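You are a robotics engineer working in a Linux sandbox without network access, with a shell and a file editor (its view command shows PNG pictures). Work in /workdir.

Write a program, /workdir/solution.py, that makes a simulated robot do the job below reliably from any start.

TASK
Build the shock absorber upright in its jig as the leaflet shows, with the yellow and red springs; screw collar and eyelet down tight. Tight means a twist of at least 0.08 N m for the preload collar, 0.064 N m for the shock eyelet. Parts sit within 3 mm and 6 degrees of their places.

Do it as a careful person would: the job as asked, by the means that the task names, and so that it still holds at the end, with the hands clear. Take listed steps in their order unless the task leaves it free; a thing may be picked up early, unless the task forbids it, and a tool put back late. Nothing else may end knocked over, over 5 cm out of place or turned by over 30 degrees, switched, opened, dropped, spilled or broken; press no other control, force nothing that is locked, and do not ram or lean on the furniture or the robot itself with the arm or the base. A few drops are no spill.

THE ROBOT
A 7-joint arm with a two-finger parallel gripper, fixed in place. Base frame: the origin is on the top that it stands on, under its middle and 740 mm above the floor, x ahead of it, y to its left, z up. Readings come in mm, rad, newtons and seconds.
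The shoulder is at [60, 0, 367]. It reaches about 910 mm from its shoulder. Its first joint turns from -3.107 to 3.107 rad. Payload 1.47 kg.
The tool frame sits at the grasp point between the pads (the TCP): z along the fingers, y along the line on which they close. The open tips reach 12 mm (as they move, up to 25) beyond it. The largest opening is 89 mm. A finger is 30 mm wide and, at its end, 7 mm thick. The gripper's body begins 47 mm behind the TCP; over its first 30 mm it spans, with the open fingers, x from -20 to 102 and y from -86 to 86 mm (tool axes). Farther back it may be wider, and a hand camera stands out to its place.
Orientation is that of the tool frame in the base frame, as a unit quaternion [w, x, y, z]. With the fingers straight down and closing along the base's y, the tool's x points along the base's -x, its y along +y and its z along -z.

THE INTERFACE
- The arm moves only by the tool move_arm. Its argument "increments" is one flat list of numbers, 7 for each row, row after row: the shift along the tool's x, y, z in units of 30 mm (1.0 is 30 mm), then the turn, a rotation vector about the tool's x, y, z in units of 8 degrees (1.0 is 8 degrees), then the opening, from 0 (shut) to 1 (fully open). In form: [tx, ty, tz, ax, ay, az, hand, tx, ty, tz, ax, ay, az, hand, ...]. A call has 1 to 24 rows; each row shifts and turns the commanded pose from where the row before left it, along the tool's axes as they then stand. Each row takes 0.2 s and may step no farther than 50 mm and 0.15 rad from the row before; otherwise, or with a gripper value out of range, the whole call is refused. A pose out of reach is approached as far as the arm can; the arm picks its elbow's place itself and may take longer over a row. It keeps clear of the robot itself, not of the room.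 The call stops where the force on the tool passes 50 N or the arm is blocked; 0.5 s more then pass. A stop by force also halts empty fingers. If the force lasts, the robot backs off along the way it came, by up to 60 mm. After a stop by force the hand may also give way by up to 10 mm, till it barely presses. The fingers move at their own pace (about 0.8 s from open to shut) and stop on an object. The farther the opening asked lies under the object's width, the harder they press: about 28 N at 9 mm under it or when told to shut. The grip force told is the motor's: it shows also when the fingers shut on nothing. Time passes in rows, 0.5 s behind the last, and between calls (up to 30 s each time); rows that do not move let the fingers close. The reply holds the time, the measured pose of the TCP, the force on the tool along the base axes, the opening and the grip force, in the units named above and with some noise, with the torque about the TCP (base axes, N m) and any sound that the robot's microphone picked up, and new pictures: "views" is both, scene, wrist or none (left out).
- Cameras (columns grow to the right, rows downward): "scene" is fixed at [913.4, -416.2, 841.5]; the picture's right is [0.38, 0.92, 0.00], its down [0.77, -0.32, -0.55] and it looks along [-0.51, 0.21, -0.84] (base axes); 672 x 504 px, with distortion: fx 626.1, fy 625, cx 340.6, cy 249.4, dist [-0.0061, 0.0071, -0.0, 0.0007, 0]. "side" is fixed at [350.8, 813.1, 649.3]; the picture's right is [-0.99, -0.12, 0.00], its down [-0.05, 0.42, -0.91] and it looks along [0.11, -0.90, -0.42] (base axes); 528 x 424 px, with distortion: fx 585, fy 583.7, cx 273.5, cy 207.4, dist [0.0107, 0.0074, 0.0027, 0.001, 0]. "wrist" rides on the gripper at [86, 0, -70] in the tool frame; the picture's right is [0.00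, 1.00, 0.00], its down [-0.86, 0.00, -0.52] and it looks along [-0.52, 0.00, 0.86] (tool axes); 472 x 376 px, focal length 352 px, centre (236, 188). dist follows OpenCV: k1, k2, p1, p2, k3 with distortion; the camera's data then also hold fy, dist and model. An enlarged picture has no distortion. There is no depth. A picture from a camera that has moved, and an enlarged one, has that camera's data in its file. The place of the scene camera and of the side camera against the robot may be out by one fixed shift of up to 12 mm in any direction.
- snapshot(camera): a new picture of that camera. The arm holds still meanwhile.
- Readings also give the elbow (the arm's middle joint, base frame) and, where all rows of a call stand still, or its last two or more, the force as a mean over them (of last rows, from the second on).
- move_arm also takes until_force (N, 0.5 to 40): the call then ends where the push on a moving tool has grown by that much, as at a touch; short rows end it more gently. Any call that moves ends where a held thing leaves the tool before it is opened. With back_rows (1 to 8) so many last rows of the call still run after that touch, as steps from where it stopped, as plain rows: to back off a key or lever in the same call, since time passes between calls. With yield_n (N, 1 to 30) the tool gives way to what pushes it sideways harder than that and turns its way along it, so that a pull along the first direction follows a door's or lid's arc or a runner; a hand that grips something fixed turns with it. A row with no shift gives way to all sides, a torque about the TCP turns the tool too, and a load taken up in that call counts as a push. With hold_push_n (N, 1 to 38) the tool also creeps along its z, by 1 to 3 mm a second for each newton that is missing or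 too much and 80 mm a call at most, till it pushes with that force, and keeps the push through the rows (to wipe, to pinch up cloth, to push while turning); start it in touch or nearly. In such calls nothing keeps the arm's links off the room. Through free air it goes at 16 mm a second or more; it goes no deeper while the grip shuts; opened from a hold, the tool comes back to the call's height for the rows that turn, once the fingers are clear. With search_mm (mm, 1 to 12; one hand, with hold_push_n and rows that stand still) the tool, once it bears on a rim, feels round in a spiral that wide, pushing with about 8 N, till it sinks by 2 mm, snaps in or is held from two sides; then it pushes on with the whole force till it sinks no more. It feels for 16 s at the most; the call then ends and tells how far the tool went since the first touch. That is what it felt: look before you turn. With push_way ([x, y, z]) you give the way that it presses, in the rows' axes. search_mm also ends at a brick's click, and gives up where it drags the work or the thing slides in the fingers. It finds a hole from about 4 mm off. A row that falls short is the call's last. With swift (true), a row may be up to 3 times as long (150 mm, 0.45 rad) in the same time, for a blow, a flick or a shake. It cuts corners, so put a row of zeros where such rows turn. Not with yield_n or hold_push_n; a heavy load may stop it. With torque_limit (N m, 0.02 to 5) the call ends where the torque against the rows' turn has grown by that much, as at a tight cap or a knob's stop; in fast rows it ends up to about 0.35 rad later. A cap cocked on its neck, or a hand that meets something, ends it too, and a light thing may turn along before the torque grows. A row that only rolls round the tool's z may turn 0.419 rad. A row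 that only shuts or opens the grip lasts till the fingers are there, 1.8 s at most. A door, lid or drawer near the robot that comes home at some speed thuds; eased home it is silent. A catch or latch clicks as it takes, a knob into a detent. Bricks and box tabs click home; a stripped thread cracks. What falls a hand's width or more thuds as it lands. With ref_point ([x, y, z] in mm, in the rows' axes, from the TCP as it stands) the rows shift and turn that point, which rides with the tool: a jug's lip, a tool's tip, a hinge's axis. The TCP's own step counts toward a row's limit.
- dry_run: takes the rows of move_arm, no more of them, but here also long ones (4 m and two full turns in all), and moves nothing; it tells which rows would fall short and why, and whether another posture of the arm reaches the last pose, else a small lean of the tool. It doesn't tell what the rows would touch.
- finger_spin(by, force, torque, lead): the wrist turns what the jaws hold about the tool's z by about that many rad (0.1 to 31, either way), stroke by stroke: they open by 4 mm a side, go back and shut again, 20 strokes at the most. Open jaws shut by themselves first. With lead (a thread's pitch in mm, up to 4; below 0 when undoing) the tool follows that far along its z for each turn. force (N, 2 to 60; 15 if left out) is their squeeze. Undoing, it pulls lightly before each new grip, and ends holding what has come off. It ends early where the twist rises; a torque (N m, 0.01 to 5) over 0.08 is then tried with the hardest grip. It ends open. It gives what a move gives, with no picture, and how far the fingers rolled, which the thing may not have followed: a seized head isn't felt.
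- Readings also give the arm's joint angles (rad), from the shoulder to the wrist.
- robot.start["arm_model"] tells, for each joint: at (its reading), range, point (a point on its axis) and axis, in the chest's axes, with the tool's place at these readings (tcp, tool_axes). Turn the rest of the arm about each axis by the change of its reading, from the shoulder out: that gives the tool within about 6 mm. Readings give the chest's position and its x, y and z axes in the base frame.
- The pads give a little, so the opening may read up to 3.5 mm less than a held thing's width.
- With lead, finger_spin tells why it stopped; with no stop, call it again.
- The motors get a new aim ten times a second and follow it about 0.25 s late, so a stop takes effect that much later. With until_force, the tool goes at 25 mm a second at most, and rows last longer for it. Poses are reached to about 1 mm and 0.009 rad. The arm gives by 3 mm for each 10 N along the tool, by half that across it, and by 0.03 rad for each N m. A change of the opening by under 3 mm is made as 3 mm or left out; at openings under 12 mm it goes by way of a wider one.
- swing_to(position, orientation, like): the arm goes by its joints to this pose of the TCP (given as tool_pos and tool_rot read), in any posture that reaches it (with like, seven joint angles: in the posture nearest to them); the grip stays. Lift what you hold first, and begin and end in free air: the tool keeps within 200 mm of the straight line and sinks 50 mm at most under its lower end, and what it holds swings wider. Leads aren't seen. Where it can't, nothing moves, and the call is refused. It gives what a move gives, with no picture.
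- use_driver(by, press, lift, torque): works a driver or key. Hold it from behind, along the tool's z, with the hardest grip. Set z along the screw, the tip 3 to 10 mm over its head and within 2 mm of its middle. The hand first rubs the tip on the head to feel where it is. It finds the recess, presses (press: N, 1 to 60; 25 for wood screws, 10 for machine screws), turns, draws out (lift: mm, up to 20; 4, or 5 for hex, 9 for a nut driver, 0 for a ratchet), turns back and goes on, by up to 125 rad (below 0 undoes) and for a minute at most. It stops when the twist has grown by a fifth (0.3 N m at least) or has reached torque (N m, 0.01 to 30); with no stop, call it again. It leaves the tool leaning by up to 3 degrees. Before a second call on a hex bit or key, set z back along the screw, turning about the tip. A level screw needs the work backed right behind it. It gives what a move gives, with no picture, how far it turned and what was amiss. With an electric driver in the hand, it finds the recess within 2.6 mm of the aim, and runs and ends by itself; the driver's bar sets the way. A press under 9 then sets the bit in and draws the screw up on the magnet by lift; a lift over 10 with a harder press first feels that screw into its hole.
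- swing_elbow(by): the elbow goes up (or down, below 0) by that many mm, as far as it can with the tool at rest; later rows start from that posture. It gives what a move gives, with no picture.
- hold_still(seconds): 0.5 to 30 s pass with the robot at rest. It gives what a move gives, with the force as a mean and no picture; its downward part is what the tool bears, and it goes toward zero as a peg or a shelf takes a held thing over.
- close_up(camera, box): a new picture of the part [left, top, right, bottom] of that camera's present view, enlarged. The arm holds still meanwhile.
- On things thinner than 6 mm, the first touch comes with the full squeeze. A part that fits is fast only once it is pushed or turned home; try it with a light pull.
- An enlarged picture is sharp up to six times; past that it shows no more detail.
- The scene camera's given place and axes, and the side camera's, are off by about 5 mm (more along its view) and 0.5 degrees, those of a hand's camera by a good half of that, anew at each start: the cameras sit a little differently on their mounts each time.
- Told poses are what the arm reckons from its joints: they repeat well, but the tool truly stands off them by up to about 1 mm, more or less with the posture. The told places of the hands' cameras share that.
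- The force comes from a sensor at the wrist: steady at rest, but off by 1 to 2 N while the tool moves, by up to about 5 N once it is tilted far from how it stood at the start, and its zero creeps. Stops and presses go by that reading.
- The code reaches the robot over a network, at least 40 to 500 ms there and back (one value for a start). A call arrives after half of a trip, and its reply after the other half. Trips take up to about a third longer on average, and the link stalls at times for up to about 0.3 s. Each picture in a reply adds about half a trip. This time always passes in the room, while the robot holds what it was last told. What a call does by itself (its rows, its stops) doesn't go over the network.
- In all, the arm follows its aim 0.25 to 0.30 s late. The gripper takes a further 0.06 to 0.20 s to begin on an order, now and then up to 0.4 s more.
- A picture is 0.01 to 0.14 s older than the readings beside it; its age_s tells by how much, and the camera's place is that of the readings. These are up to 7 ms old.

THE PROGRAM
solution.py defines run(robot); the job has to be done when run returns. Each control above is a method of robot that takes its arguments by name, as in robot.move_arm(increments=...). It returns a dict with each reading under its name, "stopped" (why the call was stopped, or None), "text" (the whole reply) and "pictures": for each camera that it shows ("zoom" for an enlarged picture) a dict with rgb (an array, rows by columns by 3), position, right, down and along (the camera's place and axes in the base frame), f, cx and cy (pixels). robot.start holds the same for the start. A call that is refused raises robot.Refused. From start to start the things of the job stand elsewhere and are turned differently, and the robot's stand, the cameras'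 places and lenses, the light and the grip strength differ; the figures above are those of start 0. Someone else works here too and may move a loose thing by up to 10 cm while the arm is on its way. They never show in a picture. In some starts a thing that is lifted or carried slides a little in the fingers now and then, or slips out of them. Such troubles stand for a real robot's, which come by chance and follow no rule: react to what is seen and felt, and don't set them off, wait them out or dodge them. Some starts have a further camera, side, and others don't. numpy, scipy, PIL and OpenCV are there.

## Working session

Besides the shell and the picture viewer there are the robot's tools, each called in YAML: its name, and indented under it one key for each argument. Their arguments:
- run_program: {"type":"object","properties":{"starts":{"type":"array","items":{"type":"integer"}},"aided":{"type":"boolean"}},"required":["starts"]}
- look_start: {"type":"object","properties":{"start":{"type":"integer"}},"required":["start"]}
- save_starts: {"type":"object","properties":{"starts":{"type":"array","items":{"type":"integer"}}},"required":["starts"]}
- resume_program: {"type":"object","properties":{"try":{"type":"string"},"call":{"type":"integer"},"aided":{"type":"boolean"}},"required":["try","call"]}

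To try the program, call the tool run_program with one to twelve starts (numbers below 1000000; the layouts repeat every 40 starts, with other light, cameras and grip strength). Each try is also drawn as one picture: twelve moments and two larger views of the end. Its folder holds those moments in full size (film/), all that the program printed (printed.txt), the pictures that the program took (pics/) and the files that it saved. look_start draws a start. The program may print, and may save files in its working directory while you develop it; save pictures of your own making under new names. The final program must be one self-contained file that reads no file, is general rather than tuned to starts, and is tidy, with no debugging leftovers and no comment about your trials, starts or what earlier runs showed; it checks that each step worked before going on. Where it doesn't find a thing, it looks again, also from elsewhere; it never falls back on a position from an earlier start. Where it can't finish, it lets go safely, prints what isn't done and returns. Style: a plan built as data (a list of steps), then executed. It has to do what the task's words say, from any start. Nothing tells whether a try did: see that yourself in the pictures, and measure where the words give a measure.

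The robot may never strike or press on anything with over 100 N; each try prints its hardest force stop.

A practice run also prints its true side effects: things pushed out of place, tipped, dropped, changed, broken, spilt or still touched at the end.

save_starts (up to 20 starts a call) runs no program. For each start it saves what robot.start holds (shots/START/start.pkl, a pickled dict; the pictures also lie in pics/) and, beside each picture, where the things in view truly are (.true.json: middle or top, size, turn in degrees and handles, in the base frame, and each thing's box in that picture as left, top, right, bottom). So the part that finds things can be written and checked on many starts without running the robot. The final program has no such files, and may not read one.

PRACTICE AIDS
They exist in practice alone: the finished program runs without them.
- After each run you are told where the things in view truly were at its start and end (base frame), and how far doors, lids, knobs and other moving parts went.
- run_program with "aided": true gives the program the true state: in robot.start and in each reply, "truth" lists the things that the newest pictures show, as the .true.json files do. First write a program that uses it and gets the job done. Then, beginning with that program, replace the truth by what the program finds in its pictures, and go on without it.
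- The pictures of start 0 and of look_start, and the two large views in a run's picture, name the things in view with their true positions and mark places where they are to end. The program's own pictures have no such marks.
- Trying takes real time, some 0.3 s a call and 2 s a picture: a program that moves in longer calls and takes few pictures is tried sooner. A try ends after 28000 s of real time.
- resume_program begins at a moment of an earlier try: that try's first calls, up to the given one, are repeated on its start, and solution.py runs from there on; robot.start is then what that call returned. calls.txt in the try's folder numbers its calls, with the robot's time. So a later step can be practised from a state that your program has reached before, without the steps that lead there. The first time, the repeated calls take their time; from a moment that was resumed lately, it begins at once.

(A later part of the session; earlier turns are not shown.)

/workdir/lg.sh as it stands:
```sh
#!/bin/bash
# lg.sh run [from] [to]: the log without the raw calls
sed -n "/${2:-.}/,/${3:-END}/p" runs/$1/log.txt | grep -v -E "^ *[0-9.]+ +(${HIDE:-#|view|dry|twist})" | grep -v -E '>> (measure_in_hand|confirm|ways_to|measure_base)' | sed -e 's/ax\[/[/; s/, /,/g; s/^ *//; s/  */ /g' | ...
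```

```bash
cd /workdir; cat src/35_search.py src/25_models.py
```

```text
# ---------------------------------------------------------------- searching

COLOURS = {"jig": "dark", "body": "blue", "green spring": "green", "red spring": "red", "yellow spring": "yellow",
           "collar": "blue", "cup": "dark", "eyelet": "dark", "coupler": None}
BLOBS = {"jig": (22, 30), "body": (24, 7), "green spring": (36, 24), "red spring": (36, 24), "yellow spring": (24, 16),
         "collar": (13, 16), "eyelet": (12, 8)}
SURE = 0.55
BOARD_CORNERS = rectangle(280, 150, BOARD_TOP)
JIG_HOME = shift([0, 35, BOARD_TOP + 20])
BODY_HOME = frame([-178, -76, 25.6], X, Z) @ turn(-7 * DEG * Z)


def flat_poses(xs, ys, yaws):
    x, y, yaw = (values.ravel() for values in np.meshgrid(xs, ys, yaws))
    poses = np.tile(np.eye(4), (len(x), 1, 1))
    poses[:, :3, 0], poses[:, :3, 1] = heading(yaw), heading(yaw + np.pi / 2)
    poses[:, 0, 3], poses[:, 1, 3] = x, y
    return poses


def find_pale_sheet(corners, guesses, views, step):
    """The pose, near one of the guesses that lie `step` apart, where a pale rectangle stands out best."""
    border, along, _ = loop_edges(corners, 28)
    inward = unit(np.cross(np.cross(along, corners.mean(0) - border), along))

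    def best(poses, band, count):
        score = np.zeros(len(poses))
        for view in views:
            for first in range(0, len(poses), 8000):
                T = poses[first:first + 8000]
                inner, outer = (view.project((border + side * band * inward) @ T[:, :3, :3].transpose(0, 2, 1)
                                             + T[:, None, :3, 3]) for side in (1, -1))
                shown = np.all((np.minimum(inner, outer) > 1) & (np.maximum(inner, outer) < view.size - 2), 2)
                contrast = sample(view.paleness, inner) - sample(view.paleness, outer)
                score[first:first + 8000] += np.sum(shown * np.tanh(contrast / 0.08), 1)
        order = np.argsort(-score)[:count]
        return poses[order], score[order[0]] / len(border)

    while True:
        guesses, score = best(guesses, max(0.9 * step, 3), 12 if step > 5 else 2)
        if step < 1:
            return score, guesses[0]
        step /= 2
        steps = step * np.arange(-2, 3)
        guesses = (guesses[:, None] @ flat_poses(steps, steps, steps / 280)).reshape(-1, 4, 4)


def find_board(views):
    """The board's pose, or None. The dark jig tells which way round it lies."""
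    guesses = flat_poses(np.arange(-700, 800, 26), np.arange(-750, 751, 26), np.arange(0, 180, 6) * DEG)
    shown = np.any([view.sees(guesses[:, :3, 3]) for view in views], 0)
    score, T = find_pale_sheet(BOARD_CORNERS, guesses[shown & (np.abs(norm(guesses[:, :2, 3]) - 520) < 260)], views, 26)
    patch = flat_poses(np.arange(-20, 21, 5), np.arange(50, 71, 5), [0.0])[:, :3, 3] + 22 * Z
    ways = (T, T @ turn(np.pi * Z))
    near, far = (np.median(colours_at(moved(way, patch), views)) for way in ways)
    if score > 0.4 and min(near, far) < 0.78 * max(near, far):
        return ways[0] if near < far else ways[1]
    return None


def refine_board(board, views):
    steps = np.arange(-32, 33, 8)
    return find_pale_sheet(BOARD_CORNERS, board @ flat_poses(steps, steps, steps / 560), views, 8)[1]


def colours_at(points, views):
    """The colours in which the views show these points; black if they show none."""
    found = [sample(view.rgb.astype(np.float32), view.project(points[seen]))
             for view in views for seen in [view.sees(points)] if seen.any()]
    return np.concatenate(found or [np.zeros((1, 3))])


def find_leaflet(board, views):
    sheet = SHAPES["leaflet"].solids[0]
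    corners = moved(sheet.place @ frame([0, -sheet.half[1], 0], Y), rectangle(*sheet.half[[0, 2]], 0))
    guesses = board @ flat_poses(np.arange(-180, 181, 15), np.arange(165, 270, 15), np.arange(-21, 22, 3.5) * DEG)
    return find_pale_sheet(corners, guesses, views, 15)[1]


def ring_response(view, uv):
    """How much the picture, laid flat on a grid of 2 mm cells, looks like a ring of the coupler's size."""
    grey = np.log(sample(view.image, uv).mean(2) + 25)
    gradient = cv2.Sobel(grey, cv2.CV_32F, 1, 0) + 1j * cv2.Sobel(grey, cv2.CV_32F, 0, 1)
    field = gradient ** 2 / (np.abs(gradient) ** 2 + 0.25 ** 2)
    place = np.add.outer(1j * np.arange(-24, 25, 2), np.arange(-24, 25, 2)) + 1e-6
    ring = sum(np.exp(-0.5 * ((np.abs(place) - radius) / 1.8) ** 2) for radius in (12.5, 18.5))
    kernel = ring / ring.sum() * (place / np.abs(place)) ** 2
    return cv2.filter2D(field.real, -1, kernel.real) + cv2.filter2D(field.imag, -1, kernel.imag)


def candidates(name, views, board, screens):
    """Places on and round the board where the views suggest that a part lies, the likeliest first."""
    colour, (height, size) = COLOURS[name], BLOBS.get(name, (13, 11))
    x, y = np.meshgrid(np.arange(-480, 481, 2.0), np.arange(-260, 331, 2.0))
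    points = moved(board, np.dstack([x, y, np.full_like(x, height)]))
    coarse = points[::3, ::3]
    total, count = np.zeros(x.shape), np.zeros(x.shape)
    for view in views:
        seen = view.sees(coarse.reshape(-1, 3), screens).reshape(coarse.shape[:2]).astype(np.float32)
        seen = cv2.resize(cv2.erode(seen, None) if colour in ("dark", None) else seen, x.shape[::-1])
        uv = view.project(points)
        total += seen * (sample(view.mask(colour), uv) if colour else ring_response(view, uv))
        count += seen
    evidence = total / (count + 0.5)
    if colour:
        evidence = smooth(evidence, size / 2) - (smooth(evidence, size) if colour == "dark" else 0)
    peaks = (evidence == ndimage.maximum_filter(evidence, 21)) & (evidence > max(0.04, 0.3 * evidence.max()))
    places = points[peaks][np.argsort(-evidence[peaks])]
    return [point for point in places if all(shape.distance(moved(inverse(T), point)) > 5 for shape, T in screens)][:4]


def middle_of_colour(colour, point, radius, views):
    """The middle of the pixels of a colour round a point, as the views place it."""
    for _ in range(4):
        H, g = 0.02 * np.eye(3), 0.02 * point
        for view in views:
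            pixels = np.argwhere(view.mask(colour) > 0.5)[:, ::-1]
            pixels = pixels[norm(pixels - view.project(point)) < radius / view.pixel(point)]
            if len(pixels) > 20:
                ray = view.camera[:3, :3] @ unit([*(np.percentile(pixels, [2, 98], 0).mean(0) - view.centre) / view.focal, 1])
                across = np.eye(3) - np.outer(ray, ray)
                H, g = H + across, g + across @ view.eye
        point = np.linalg.solve(H, g)
    return point


def guesses_at(name, point, any_way_up=False):
    """The ways in which a part may rest with its middle (the body: its cap) at about this point."""
    def leaning(lean, count, span=2 * np.pi):
        return [np.sin(lean * DEG) * heading(a) + np.cos(lean * DEG) * Z for a in np.arange(count) * span / count]

    if name == "jig":
        return list(shift([*point[:2], BOARD_TOP + 20]) @ flat_poses(np.arange(-20, 21, 5), np.arange(-20, 21, 5), [0.0]))
    if name == "body":
        return [frame(point, way, Z) @ shift(back * Z) for way in leaning(92, 60) for back in (62, 70)]
    if name == "eyelet":
        return [frame(point, way, np.cross(Z, way)) @ shift(-2 * Z) for way in leaning(92, 14)]
    if isinstance(SHAPES[name], Spring):
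        axes = [Z, *leaning(20, 6), *leaning(50, 10), *leaning(72, 12), *leaning(90, 8, np.pi)]
        return [frame(point, axis, [0.3, 0.5, 0.8]) @ turn(phase * Z) for axis in axes for phase in (0, 2.1, 4.2)]
    axes = [Z, *leaning(25, 6)]
    if any_way_up:
        axes += [-axis for axis in axes] + leaning(90, 12)
    return [frame(point, axis) for axis in axes]


def has_its_colour(name, T, views, screens):
    if name in ("jig", "body") or isinstance(SHAPES[name], Spring):
        return True
    points = moved(T, 0.85 * SHAPES[name].surface(4))

    def share(colour):
        values = [sample(view.mask(colour), view.project(points[seen])) for view in views
                  for seen in [view.sees(points, screens)] if seen.any()]
        return np.concatenate(values).mean() if values else 0.0

    if COLOURS[name]:
        return share(COLOURS[name]) > (0.7 if name == "cup" else 0.45)
    return share("dark") < 0.7 and all(share(colour) < 0.3 for colour in ("blue", "yellow", "red", "green"))


def recognise(name, point, views, screens=(), expected=None, any_way_up=False):
    """The best (agreement, pose) for a part near a point; the agreement is nought for the wrong colour."""
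    shape = SHAPES[name]
    views = sorted((view for view in views if view.sees(point + [30 * unit(view.eye - point)], screens)[0]),
                   key=lambda view: norm(view.project(point) - view.centre))[:3]
    if not views:
        return 0.0, pose(point)
    options = dict(screens=screens, freedom=ON_BOARD if name == "jig" else FREE if len(views) > 1 else (30, 30, 1.5, 1, 1, 1))
    if name == "collar" or isinstance(shape, Spring):
        point = middle_of_colour(COLOURS[name], point, norm(shape.high) + 5, views)
    fits = [] if expected is None else [fit(shape, expected, views, **options)]
    if not fits or name not in ("jig", "body") or fits[0][0] < SURE:
        fits.append(best_fit(shape, guesses_at(name, point, any_way_up), views, **options))
    score, T = max(fits, key=lambda found: found[0])
    if name in ("jig", "eyelet") or isinstance(shape, Spring) or (name == "body" and T[2, 2] < 0.7):
        phases = [T @ turn(phase * Z) for phase in np.arange(6) * np.pi / (3 if isinstance(shape, Spring) else 6)]
        score, T = max((score, T), best_fit(shape, phases, views, **options), key=lambda found: found[0])
    lowest = moved(T, shape.surface(4))[:, 2].min()
    return score * (has_its_colour(name, T, views, screens) and lowest > -8), T
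# ---------------------------------------------------------------- the things of the job
# Each part has its origin in its middle and its z axis up as it stands in the finished shock.

EYE = frame([0, 0, 8], Y)
SHAPES = {
    "jig": Shape(Tube(50, (-23, -6), fillet=3), Box((-20.4, 20.4), (-16.9, 16.9), (-8, 20)),
                 marks=loop_edges(rectangle(10, 6.5, 20), 1.2), spacing=2.5),
    "body": Shape(Tube(2.55, (20, 87)), Tube(8.7, (10, 25.5), fillet=1), Tube(11.9, (-60, 17.2), fillet=1.9),
                  Tube(15.4, (-67.2, -55.5), fillet=1.2), Box((-7.5, 7.5), (-4.2, 4.2), (-82, -62)),
                  Box((-3.5, 3.5), (-3.9, 3.9), (-88, -78)), spacing=2),
    "collar": Shape(Tube(14.25, (-6.2, 6.4), bore=12.5, fillet=0.4), Tube(20.6, (-6.5, 2.1), bore=13.3)),
    "yellow spring": Spring(35, 5, "yellow"),
    "coupler": Shape(Tube(14.15, (-6.8, 6.8), bore=12.5, fillet=0.4), Tube(18.9, (-3.5, 3.5), bore=13.3)),
    "red spring": Spring(70, 8, "red"),
    "green spring": Spring(70, 8, "green"),
    "cup": Shape(Tube(8.85, (-6.7, 6.6), bore=3.65, fillet=0.4), Tube(14, (-7, 0), bore=5),
                 Tube(18.9, (-2.3, 4), bore=6, fillet=0.8)),
    "eyelet": Shape(Tube(6.35, (-18.5, -1.5), bore=2.9), Tube(10.5, (-4.3, 4.3), fillet=0.4, place=EYE),
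                    marks=joined(loop_edges(moved(EYE, Tube.spokes(4.8, 1.2) * 4.8 + Z * z), 2) for z in (4.9, -4.9)),
                    spacing=1.2),
    "board": Shape(Box((-280, 280), (-150, 150), (0, BOARD_TOP)), spacing=12),
    "leaflet": Shape(Box((-210, 210), (0, 4), (0, 297), turn([-27 * DEG, 0, 0])), spacing=12),
    "fittings": Shape(*[Box((x - 6, x + 6), (-76 + side * 12.5, -76 + side * 21), (BOARD_TOP, 24))
                        for x in (-174, -223) for side in (1, -1)],
                      *[Tube(3.5, (BOARD_TOP, 20), place=shift([x, -85, 0])) for x in (120, 200)],
                      Box((192, 208), (-93, -77), (BOARD_TOP, 11))),
    "table": Shape(Box((-2000, 2000), (-2000, 2000), (-200, 0))),
    "stand": Shape(Box((-137, 137), (-127, 227), (62, 107)), Tube(115, (0, 70), place=shift([0, 50, 0])),
                   Tube(68, (100, 430), place=shift([60, 0, 0])), Tube(40, (100, 1200), place=shift([-100, 175, 0]))),
}


def tip_reach(opening):
    """How far the fingertips stand out beyond the TCP."""
    return np.sqrt(55 ** 2 - (opening / 2 - 9) ** 2) - 29.4


@functools.lru_cache(64)
def fingers(opening):
    inner, tip = opening / 2, tip_reach(opening)
    solids = []
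    for side in (1, -1):
        solids += [Box((-15.3, 15.3), (side * inner, side * (inner + 7)), (tip - 39, tip)),
                   Box((-9, 9), (side * (inner + 7), side * (inner + 13)), (tip - 42, tip - 7)),
                   Box((-14, 14), (side * (inner + 1), side * (inner + 17)), (tip - 56, tip - 39))]
    return Shape(*solids)


@functools.lru_cache(64)
def hand_points(opening):
    """Points all over the hand (tool frame), each with the room that it needs."""
    links = []
    for side in (1, -1):
        knuckle = (0, side * (opening / 2 + 9), tip_reach(opening) - 47)
        elbow = (0, side * (46 + 0.39 * opening), np.interp(opening, [0, 45, 89], [-45, -52, -65]))
        links += [bar(knuckle, elbow, 16, 14, X), bar(elbow, (0, side * 40, -88), 16, 14, X),
                  bar(knuckle, (0, side * (14 + 0.27 * opening), -50), 13, 28, X)]
    housing = Shape(*links, Box((-24, 24), (-51, 51), (-85, -46)), Box((-30, 30), (-51, 51), (-125, -85)),
                    Box((-37, 37), (-47, 47), (-162, -125)), Tube(42, (-200, -160)),
                    Box((-56, -30), (-17, 17), (-122, -79)), bar((35, 0, -120), (84, 0, -94), 12, 12, Y),
                    bar((100.5, 0, -96), (86.5, 0, -69), 27, 34, Y))
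    tips, rest = fingers(opening).surface(4.5), housing.surface(7)
    rest = rest[housing.distance(rest) > -1]
    return np.vstack([tips, rest]), np.r_[np.zeros(len(tips)), np.full(len(rest), 1.5)]
```

```bash
cd /workdir; ./lg.sh 033_start2 '>> assemble:yellow' '>> assemble:coupler' | head -60; echo; ./lg.sh 033_start14 '>> put_on:yellow' '>> assemble:coupler' | head -50
```

```text
428.5 >> assemble:yellow spring
438.2 rec yellow spring 0.98 [643.8,-293.4,25.3] [-0.007,0.013,1.0] yaw53.2 2.2s TRUE [644.0,-293.0,26.0] tilt0 yaw48.0
438.2 options 6 0.4s
438.2 >> pick:yellow spring
445.0 entered cost 0.48 of 6 last [639.6,-300.3,45.4] [0.278,0.461,-0.843] yaw60.5 x [0.41,0.73,0.54] [(0.0,-33),52]
446.3 fit yellow spring 0.99 [644.5,-293.3,25.3] [-0.008,0.012,1.0] yaw53.2 d [0.74,0.1,0.0] r [0.06,-0.02,0.0] TRUE [644.0,-293.0,26.0] tilt0 yaw48.0
450.6 !! pick the fingers met something on the way to the yellow spring
450.6 !! assemble the fingers met something on the way to the yellow spring
450.6 >> recover:
454.6 >> survey:
477.8 rec jig 0.61 [406.5,-300.6,28.0] [0.001,-0.001,1.0] yaw-126.2 0.5s TRUE [407.0,-300.0,28.0] tilt0 yaw135.0
477.8 rec green spring 0.99 [240.4,-169.7,43.8] [0.016,-0.013,1.0] yaw135.5 2.0s TRUE [241.0,-170.0,43.0] tilt0 yaw135.0
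477.8 rec red spring 0.91 [591.7,-296.1,44.8] [-0.005,-0.012,1.0] yaw67.2 2.4s TRUE [592.0,-296.0,43.0] tilt0 yaw13.0
477.8 rec yellow spring 0.93 [643.9,-293.3,26.4] [-0.033,0.005,0.999] yaw75.1 1.6s TRUE [644.0,-293.0,26.0] tilt0 yaw48.0
477.8 rec cup 0.80 [276.3,-115.2,15.0] [-0.06,0.034,0.998] yaw3.0 0.7s TRUE [277.0,-115.0,15.0] tilt0 yaw-36.0
477.8 rec eyelet 0.84 [316.4,-46.6,14.5] [-0.953,0.29,-0.083] yaw73.0 1.3s TRUE [317.0,-47.0,14.0] tilt94 yaw-107.0
477.8 rec coupler 0.64 [315.3,-342.8,16.0] [0.04,-0.101,0.994] yaw0.2 0.7s TRUE [315.0,-343.0,15.0] tilt0 yaw-35.0
477.8 rec coupler 0.62 [314.6,-342.5,14.4] [0.15,-0.249,0.957] yaw3.6 0.6s TRUE [315.0,-343.0,15.0] tilt0 yaw-35.0
477.8 rec coupler 0.32 [375.9,-454.5,15.0] [0.137,0.018,0.99] yaw-1.2 0.3s TRUE [315.0,-343.0,15.0] tilt0 yaw-35.0
477.8 >> search:coupler
477.8 rec coupler 0.62 [314.6,-342.5,14.4] [0.15,-0.249,0.957] yaw3.6 0.6s TRUE [315.0,-343.0,15.0] tilt0 yaw-35.0
500.7 rec coupler 0.87 [314.4,-342.5,14.5] [0.004,0.0,1.0] yaw-0.0 0.6s TRUE [315.0,-343.0,15.0] tilt0 yaw-35.0
500.7 >> check_stack:
507.4 rec collar 0.89 [406.4,-300.2,67.4] [0.003,0.003,1.0] yaw-2.9 0.9s TRUE [407.0,-300.0,67.0] tilt0 yaw-3.0
507.4 seating collar beside 0.7 above -5.9 lean 0.1
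507.4 >> assemble:yellow spring
517.3 rec yellow spring 0.98 [643.9,-293.4,25.6] [-0.003,0.007,1.0] yaw53.4 2.2s TRUE [644.0,-293.0,26.0] tilt0 yaw48.0
517.3 options 10 1.6s
517.3 >> pick:yellow spring
530.7 entered cost 2.81 of 10 last [648.7,-286.7,45.6] [-0.323,-0.443,-0.836] yaw-126.9 x [-0.5,-0.67,0.55] [(0.0,-33),44]
532.2 fit yellow spring 1.00 [644.2,-293.3,25.6] [-0.003,0.007,1.0] yaw53.4 d [0.28,0.07,0.0] r [-0.01,0.03,-0.0] TRUE [644.0,-293.0,26.0] tilt0 yaw48.0
542.5 fit yellow spring 0.98 [-3.9,0.3,21.3] [0.529,-0.017,-0.849] yaw179.5 d [0.22,0.24,0.02] r [-0.66,1.11,-0.4] TRUE [644.0,-293.0,100.0] tilt0 yaw48.0
542.5 best yellow spring 0.98 [-2.4,0.3,19.5] [0.545,-0.012,-0.839] yaw-179.6 0.7s
542.5 >> put_on:yellow spring
549.0 entered cost 0.35 of 24 last [413.5,-297.9,106.5] [-0.51,-0.146,-0.848] yaw-166.3 x [-0.82,-0.2,0.53] []
554.2 best body 0.81 [406.2,-299.8,114.1] [-0.0,-0.003,1.0] yaw134.8 0.5s
555.7 fit yellow spring 0.99 [-4.0,0.6,21.1] [0.533,-0.027,-0.846] yaw179.4 d [-0.1,0.32,-0.26] r [-0.4,-0.29,-0.38] TRUE [406.0,-300.0,233.0] tilt2 yaw9.0
555.7 best yellow spring 0.99 [-3.6,0.6,20.6] [0.528,-0.028,-0.848] yaw178.0 0.7s
573.8 letgo yellow spring [405.1,-298.8,87.4] [-0.001,-0.001,1.0] yaw14.9 height 0.1
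585.0 rec yellow spring 0.99 [405.8,-300.2,87.8] [-0.007,0.008,1.0] yaw7.2 2.1s TRUE [406.0,-300.0,87.0] tilt0 yaw9.0
585.0 seating yellow spring beside 0.6 above 0.5 lean 0.7
585.0 >> assemble:coupler

520.7 >> put_on:yellow spring
524.2 entered cost 0.30 of 24 last [506.9,169.3,106.8] [-0.411,0.316,-0.855] yaw141.6 x [-0.67,0.53,0.52] []
528.9 best body 0.80 [498.2,176.4,114.6] [-0.007,-0.004,1.0] yaw-180.0 0.5s
530.2 fit yellow spring 0.97 [-3.2,-0.1,22.4] [0.547,-0.009,-0.837] yaw70.0 d [-0.41,-0.06,0.13] r [-0.11,-2.0,-0.11] TRUE [498.0,175.0,227.0] tilt3 yaw67.0
530.2 best yellow spring 0.98 [-4.6,-0.1,23.8] [0.548,-0.006,-0.837] yaw71.6 0.7s
546.6 fit yellow spring 0.93 [-3.2,0.0,22.6] [0.529,0.001,-0.848] yaw70.0 d [-0.0,0.15,0.17] r [0.48,1.19,0.3] TRUE [496.0,177.0,95.0] tilt1 yaw67.0
546.6 best yellow spring 0.93 [-3.3,0.1,22.4] [0.665,0.017,-0.746] yaw73.5 0.6s
550.9 fit yellow spring 0.93 [-3.3,0.2,22.5] [0.531,0.01,-0.847] yaw70.3 d [-0.12,0.13,-0.12] r [0.42,-0.11,0.32] TRUE [499.0,176.0,91.0] tilt2 yaw67.0
550.9 best yellow spring 0.96 [-1.9,0.1,20.4] [0.685,0.019,-0.729] yaw73.7 0.6s
554.8 fit yellow spring 0.91 [-3.2,0.2,22.6] [0.53,0.012,-0.848] yaw70.4 d [0.11,0.07,0.14] r [0.05,0.08,0.12] TRUE [499.0,176.0,93.0] tilt2 yaw67.0
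554.8 best yellow spring 0.94 [-1.5,0.2,20.0] [0.685,0.008,-0.728] yaw73.4 0.7s
559.0 fit yellow spring 0.94 [-3.2,0.1,22.7] [0.536,0.012,-0.844] yaw70.5 d [-0.05,-0.19,0.02] r [0.01,-0.44,0.02] TRUE [498.0,177.0,93.0] tilt2 yaw67.0
559.0 best yellow spring 0.95 [-2.1,-0.1,20.4] [0.682,0.017,-0.731] yaw73.6 0.7s
563.0 fit yellow spring 0.91 [-3.2,0.2,22.7] [0.536,0.011,-0.844] yaw70.6 d [0.01,0.13,0.03] r [-0.12,0.01,0.04] TRUE [500.0,177.0,95.0] tilt2 yaw67.0
563.0 best yellow spring 0.94 [-1.1,-0.0,19.7] [0.69,0.021,-0.723] yaw73.9 0.6s
567.2 fit yellow spring 0.91 [-3.4,0.4,22.5] [0.531,0.004,-0.848] yaw70.4 d [-0.13,0.2,-0.15] r [-0.38,0.38,-0.13] TRUE [499.0,176.0,91.0] tilt2 yaw67.0
567.2 best yellow spring 0.94 [-1.6,0.3,19.9] [0.692,0.001,-0.722] yaw73.5 0.7s
571.4 fit yellow spring 0.91 [-3.4,0.0,22.6] [0.531,0.009,-0.848] yaw70.5 d [-0.0,-0.35,0.07] r [0.23,-0.01,0.14] TRUE [499.0,175.0,91.0] tilt1 yaw67.0
571.4 best yellow spring 0.94 [-1.6,-0.0,20.0] [0.692,0.005,-0.722] yaw73.9 0.6s
575.5 fit yellow spring 0.93 [-3.3,0.1,22.9] [0.529,0.01,-0.849] yaw70.5 d [0.11,0.02,0.24] r [0.06,0.11,0.01] TRUE [498.0,178.0,91.0] tilt2 yaw67.0
575.5 best yellow spring 0.95 [-2.8,-0.1,21.6] [0.68,0.023,-0.733] yaw74.0 0.6s
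579.4 fit yellow spring 0.92 [-3.3,0.0,22.8] [0.526,0.012,-0.85] yaw70.6 d [-0.06,-0.05,-0.08] r [0.07,0.2,0.1] TRUE [499.0,176.0,95.0] tilt2 yaw67.0
579.4 best yellow spring 0.96 [-2.1,-0.1,20.6] [0.682,0.018,-0.731] yaw73.9 0.6s
583.9 letgo yellow spring [498.1,176.8,92.7] [-0.01,0.0,1.0] yaw74.8 height 5.4
594.5 rec yellow spring 0.99 [498.5,176.7,87.0] [-0.01,-0.018,1.0] yaw67.7 2.2s TRUE [499.0,176.0,87.0] tilt0 yaw67.0
594.5 seating yellow spring beside 0.2 above -0.3 lean 0.9
594.5 >> assemble:coupler
```

```bash
cd /workdir; awk '$1>=438 && $1<=455' runs/033_start2/log.txt | grep -E '#' | sed -e 's/, /,/g; s/^ *//; s/  */ /g' | cut -c1-260; echo; awk '$1>=528 && $1<=543' runs/033_start2/log.txt | grep -E '#' | sed -e 's/, /,/g; s/^ *//; s/  */ /g' | cut -c1-260
```

```text
438.2 #290 move_ 1 [644.2,-273.7,142.3] F [0.3,-0.25,0.02] T [0.06,0.09,-0.01] w 88.8 q [-0.51,0.83,0.08,1.36,-0.02,0.97,-2.01] 
442.5 #292 move_ 2 [644.2,-273.7,142.3] F [0.29,-0.25,0.04] T [0.01,0.11,-0.01] w 52.0 q [-0.51,0.83,0.08,1.36,-0.02,0.97,-2.01] 
444.1 #293 swing 0 [639.7,-299.9,120.3] F [-0.7,0.1,-0.8] T [0.06,-0.09,-0.05] w 52.0 q [-0.7,0.95,0.09,1.29,0.57,1.05,-2.03] 
445.0 #294 move_ 1 [639.6,-299.9,120.1] F [-0.45,0.24,-0.79] T [0.03,-0.07,-0.04] w 52.0 q [-0.7,0.95,0.09,1.29,0.57,1.05,-2.03] 
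446.3 #296 move_ 2 [639.6,-299.9,120.1] F [-0.45,0.24,-0.8] T [0.01,-0.04,-0.04] w 52.0 q [-0.7,0.95,0.09,1.29,0.57,1.05,-2.03] 
449.4 #298 move_ 13 {'until_force': 7} [641.7,-300.2,85.0] F [0.5,0.6,0.2] T [0.01,0.03,-0.03] w 51.6 q [-0.71,1.03,0.1,1.25,0.57,1.01,-2.05] stopped in row 11: the force on the tool changed by as much as was asked; the commanded pose now lies on the r 
450.6 #299 move_ 2 [638.4,-300.4,119.9] F [-0.4,0.7,-1.1] T [0.01,-0.08,-0.05] w 52.0 q [-0.72,0.95,0.1,1.29,0.57,1.05,-2.03] 
451.9 #300 move_ 3 [638.4,-300.4,119.7] F [-0.33,0.68,-1.1] T [0.0,-0.06,-0.05] w 52.0 q [-0.72,0.95,0.1,1.29,0.57,1.05,-2.03] 
453.0 #301 move_ 2 [638.5,-300.4,119.7] F [-0.31,0.65,-1.1] T [0.0,-0.05,-0.05] w 52.0 q [-0.72,0.95,0.1,1.29,0.57,1.05,-2.03] 
454.6 #302 move_ 4 [638.5,-300.5,260.2] F [-0.3,0.4,-0.8] T [0.02,-0.05,-0.03] w 52.0 q [-0.73,0.75,0.1,1.23,0.52,1.27,-1.89] 

529.9 #345 swing 0 [648.7,-287.0,121.0] F [-0.1,-0.7,1.0] T [0.15,-0.03,-0.03] w 52.0 q [-0.23,1.09,-0.09,1.01,-0.48,1.29,2.13] 
530.7 #346 move_ 1 [648.6,-286.7,120.6] F [-0.07,-0.66,0.98] T [0.15,-0.01,-0.04] w 52.0 q [-0.23,1.09,-0.09,1.01,-0.48,1.29,2.12] 
532.2 #348 move_ 2 [648.6,-286.8,120.7] F [-0.08,-0.66,0.95] T [0.14,-0.04,-0.02] w 43.9 q [-0.23,1.09,-0.09,1.01,-0.48,1.29,2.12] 
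535.8 #350 move_ 13 {'until_force': 7} [649.2,-287.1,59.8] F [0.2,-0.8,0.9] T [0.15,0.01,-0.06] w 43.9 q [-0.22,1.23,-0.11,0.94,-0.47,1.23,2.16] 
537.9 #351 move_ 7 {'until_force': 7} [649.6,-287.2,45.7] F [0.2,-1.4,1.3] T [0.26,0.01,-0.08] w 43.9 q [-0.22,1.26,-0.11,0.92,-0.47,1.22,2.17] 
539.4 #352 move_ 2 [649.6,-287.1,45.7] F [0.29,-1.14,1.66] T [0.27,-0.04,-0.07] w 36.0 q [-0.22,1.26,-0.11,0.92,-0.47,1.22,2.17] 
540.6 #353 move_ 3 [649.0,-286.8,57.8] F [0.4,-0.5,0.2] T [0.09,0.06,-0.06] w 36.0 q [-0.22,1.23,-0.11,0.94,-0.47,1.23,2.16] 
542.5 #354 move_ 5 [649.2,-286.7,120.5] F [0.3,-1.2,0.4] T [0.19,0.02,-0.08] w 36.0 q [-0.21,1.1,-0.12,1.0,-0.45,1.29,2.12] 
```

```bash
cd /workdir; ./lg.sh 033_start14 '>> assemble:collar' '>> tighten:collar' | head -60; HIDE='view|dry' ./lg.sh 033_start14 '>> pick:collar' '>> survey' | head -30
```

```text
138.1 >> assemble:collar
145.9 rec collar 0.83 [376.6,222.8,15.1] [0.0,-0.011,1.0] yaw3.3 0.6s TRUE [377.0,223.0,15.0] tilt0 yaw41.0
145.9 options 8 0.4s
145.9 >> pick:collar
151.6 entered cost 0.97 of 8 last [376.5,226.5,39.4] [0.02,-0.579,-0.815] yaw-88.1 x [0.03,-0.81,0.58] [(0.0,-36),57]
152.8 fit collar 0.88 [376.6,223.0,15.1] [0.0,-0.011,1.0] yaw3.3 d [-0.02,0.14,-0.0] r [0.0,0.0,0.0] TRUE [377.0,223.0,15.0] tilt0 yaw41.0
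163.0 !! pick the arm was stopped: stopped in row 5: the held thing left the tool; the commanded pose is now the measured one
163.0 !! assemble the arm was stopped: stopped in row 5: the held thing left the tool; the commanded pose is now the measured one
163.0 >> recover:
164.2 !! recover the collar slipped out of the fingers
164.2 >> recover:
168.8 >> survey:
187.3 rec jig 0.61 [499.2,175.5,28.7] [0.002,-0.0,1.0] yaw179.5 0.6s TRUE [500.0,175.0,28.0] tilt0 yaw-180.0
187.3 rec green spring 0.99 [289.8,150.8,46.0] [-0.012,-0.007,1.0] yaw-35.7 2.5s TRUE [290.0,150.0,43.0] tilt0 yaw180.0
187.3 rec red spring 0.99 [389.4,120.0,43.5] [0.009,-0.005,1.0] yaw-122.8 2.7s TRUE [390.0,120.0,43.0] tilt0 yaw-43.0
187.3 rec yellow spring 1.00 [753.4,123.3,25.2] [-0.04,-0.03,0.999] yaw38.9 1.2s TRUE [754.0,123.0,26.0] tilt0 yaw13.0
187.3 rec collar 0.74 [375.4,224.1,11.9] [0.002,0.059,-0.998] yaw2.5 1.2s TRUE [376.0,223.0,15.0] tilt0 yaw43.0
187.3 rec cup 0.81 [639.3,194.5,14.9] [-0.08,0.016,0.997] yaw-1.7 0.7s TRUE [640.0,194.0,15.0] tilt0 yaw-23.0
187.3 rec eyelet 0.89 [273.2,343.8,14.8] [0.973,0.217,-0.075] yaw102.6 1.0s TRUE [274.0,343.0,14.0] tilt94 yaw102.0
187.3 rec coupler 0.72 [545.6,83.8,11.5] [0.09,0.109,0.99] yaw1.0 0.6s TRUE [547.0,84.0,15.0] tilt0 yaw-97.0
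187.3 >> check_stack:
205.7 rec body 0.71 [499.6,174.6,116.2] [0.006,-0.004,1.0] yaw-0.2 0.1s TRUE [500.0,175.0,115.0] tilt0 yaw-179.0
205.7 seating body beside 0.5 above 0.9 lean 0.3
205.7 >> assemble:collar
218.0 rec collar 0.87 [375.5,223.2,14.1] [0.006,0.013,1.0] yaw-0.0 1.0s TRUE [376.0,223.0,15.0] tilt0 yaw43.0
218.0 options 8 0.4s
218.0 >> pick:collar
223.8 entered cost 0.96 of 8 last [375.1,227.4,38.3] [0.063,-0.595,-0.802] yaw-83.1 x [0.1,-0.8,0.6] [(0.0,-36),57]
224.9 fit collar 0.87 [375.3,223.2,14.1] [0.006,0.013,1.0] yaw-0.0 d [-0.14,-0.01,-0.0] r [0.01,-0.0,-0.0] TRUE [376.0,223.0,15.0] tilt0 yaw43.0
235.2 fit collar 0.91 [-11.4,0.0,21.6] [0.609,-0.002,-0.793] yaw-84.7 d [-0.43,0.03,-0.29] r [-0.01,-1.6,-0.03] TRUE [375.0,223.0,89.0] tilt0 yaw43.0
235.2 best collar 0.92 [-12.2,-0.1,22.2] [0.617,-0.023,-0.786] yaw-85.5 0.5s
235.2 >> put_on:collar
240.9 entered cost 0.53 of 24 last [498.9,178.8,96.3] [0.067,-0.602,-0.796] yaw-83.1 x [0.1,-0.79,0.61] []
245.7 best body 0.75 [499.6,174.8,115.6] [0.001,-0.0,1.0] yaw-180.0 0.6s
247.1 fit collar 0.90 [-11.5,0.1,21.6] [0.621,0.002,-0.784] yaw-84.7 d [-0.16,0.05,-0.02] r [0.18,-0.84,0.13] TRUE [500.0,175.0,223.0] tilt1 yaw44.0
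247.1 best collar 0.91 [-11.9,0.1,21.9] [0.615,0.002,-0.789] yaw-84.5 0.7s
264.6 letgo collar [499.6,175.1,72.1] [-0.001,0.003,1.0] yaw0.1 height -1.2
275.3 rec collar 0.77 [498.9,174.6,73.3] [0.007,0.015,1.0] yaw0.0 0.9s TRUE [500.0,174.0,73.0] tilt0 yaw44.0
275.3 seating collar beside 0.7 above -0.0 lean 1.0
275.3 >> tighten:collar
145.9 >> pick:collar
148.6 #116 move_ 2 [390.1,267.8,120.7] F [-0.49,0.3,-0.01] T [0.01,-0.08,0.03] w 56.7 q [0.89,0.42,-0.05,2.14,-0.44,0.94,1.53] 
150.8 #117 swing 0 [376.4,225.9,114.0] F [-0.1,0.1,0.2] T [0.03,-0.04,0.02] w 56.7 q [0.92,0.45,-0.09,2.14,-0.43,1.05,2.69] 
151.6 #118 move_ 1 [376.4,226.0,114.0] F [-0.29,0.05,0.28] T [0.01,-0.08,0.04] w 56.7 q [0.92,0.45,-0.09,2.14,-0.43,1.05,2.68] 
151.6 entered cost 0.97 of 8 last [376.5,226.5,39.4] [0.02,-0.579,-0.815] yaw-88.1 x [0.03,-0.81,0.58] [(0.0,-36),57]
152.8 #120 move_ 2 [376.4,226.0,114.0] F [-0.29,0.05,0.31] T [0.03,-0.04,0.02] w 56.7 q [0.92,0.45,-0.09,2.14,-0.43,1.05,2.68] 
152.8 fit collar 0.88 [376.6,223.0,15.1] [0.0,-0.011,1.0] yaw3.3 d [-0.02,0.14,-0.0] r [0.0,0.0,0.0] TRUE [377.0,223.0,15.0] tilt0 yaw41.0
156.2 #122 move_ 13 {'until_force': 7} [376.5,226.7,54.1] F [-0.5,0.1,0.3] T [0.04,-0.1,0.06] w 56.7 q [0.92,0.61,-0.1,2.11,-0.45,0.93,2.74] 
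158.3 #123 move_ 7 {'until_force': 7} [376.2,226.9,39.9] F [-0.8,-0.2,0.4] T [0.08,-0.13,0.08] w 56.7 q [0.92,0.65,-0.1,2.1,-0.45,0.91,2.74] 
160.3 #124 move_ 2 [376.2,227.1,39.4] F [-0.51,0.01,0.37] T [0.03,-0.1,0.05] w 40.3 q [0.92,0.66,-0.1,2.09,-0.45,0.92,2.74] 
161.5 #125 move_ 3 [376.1,226.9,51.6] F [-0.8,0.3,0.1] T [0.01,-0.13,0.07] w 40.3 q [0.92,0.62,-0.1,2.11,-0.45,0.94,2.73] 
163.0 #126 move_ 5 [376.3,226.6,113.6] F [-0.6,0.2,0.4] T [0.02,-0.1,0.05] w 9.9 q [0.93,0.46,-0.1,2.14,-0.44,1.05,2.69] stopped in row 5: the held thing left the tool; t
163.0 !! pick the arm was stopped: stopped in row 5: the held thing left the tool; the commanded pose is now the measured one
163.0 !! assemble the arm was stopped: stopped in row 5: the held thing left the tool; the commanded pose is now the measured one
163.0 >> recover:
164.2 #127 move_ 3 [376.2,226.5,113.5] F [-0.48,0.18,0.17] T [0.01,-0.06,0.02] w 0.0 q [0.93,0.46,-0.1,2.14,-0.44,1.05,2.69] 
164.2 !! recover the collar slipped out of the fingers
164.2 >> recover:
165.5 #128 move_ 3 [376.2,226.5,113.4] F [-0.47,0.21,0.17] T [0.01,-0.13,0.07] w 0.0 q [0.93,0.46,-0.1,2.14,-0.44,1.05,2.69] 
167.1 #129 move_ 2 [376.2,226.5,113.4] F [-0.47,0.22,0.14] T [0.02,-0.08,0.04] w 49.9 q [0.93,0.46,-0.1,2.14,-0.44,1.05,2.69] 
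168.8 #130 move_ 5 [376.1,226.3,259.4] F [-0.4,0.8,0.0] T [-0.08,-0.08,0.03] w 49.9 q [0.94,0.16,-0.09,2.07,-0.4,1.4,2.57] 
168.8 >> survey:
218.0 >> pick:collar
220.8 #163 move_ 2 [389.3,268.0,118.8] F [-0.5,0.0,0.23] T [0.06,-0.09,0.05] w 57.4 q [0.9,0.43,-0.06,2.14,-0.44,0.93,1.53] 
223.0 #164 swing 0 [375.2,227.6,113.2] F [-0.6,0.6,0.5] T [0.0,-0.11,0.04] w 57.4 q [0.95,0.46,-0.1,2.15,-0.48,1.05,2.66] 
223.8 #165 move_ 1 [375.4,227.8,113.0] F [-0.41,0.31,0.2] T [0.0,-0.04,0.01] w 57.4 q [0.95,0.46,-0.1,2.15,-0.48,1.05,2.66] 
223.8 entered cost 0.96 of 8 last [375.1,227.4,38.3] [0.063,-0.595,-0.802] yaw-83.1 x [0.1,-0.8,0.6] [(0.0,-36),57]
224.9 #167 move_ 2 [375.4,227.8,113.1] F [-0.44,0.28,0.2] T [0.0,-0.08,0.04] w 57.4 q [0.95,0.46,-0.1,2.15,-0.48,1.05,2.66] 
224.9 fit collar 0.87 [375.3,223.2,14.1] [0.006,0.013,1.0] yaw-0.0 d [-0.14,-0.01,-0.0] r [0.01,-0.0,-0.0] TRUE [376.0,223.0,15.0] tilt0 yaw43.0
228.4 #169 move_ 13 {'until_force': 7} [374.8,227.2,52.2] F [-0.5,-0.1,0.4] T [0.07,-0.09,0.06] w 57.4 q [0.95,0.62,-0.11,2.12,-0.5,0.93,2.71] 
```

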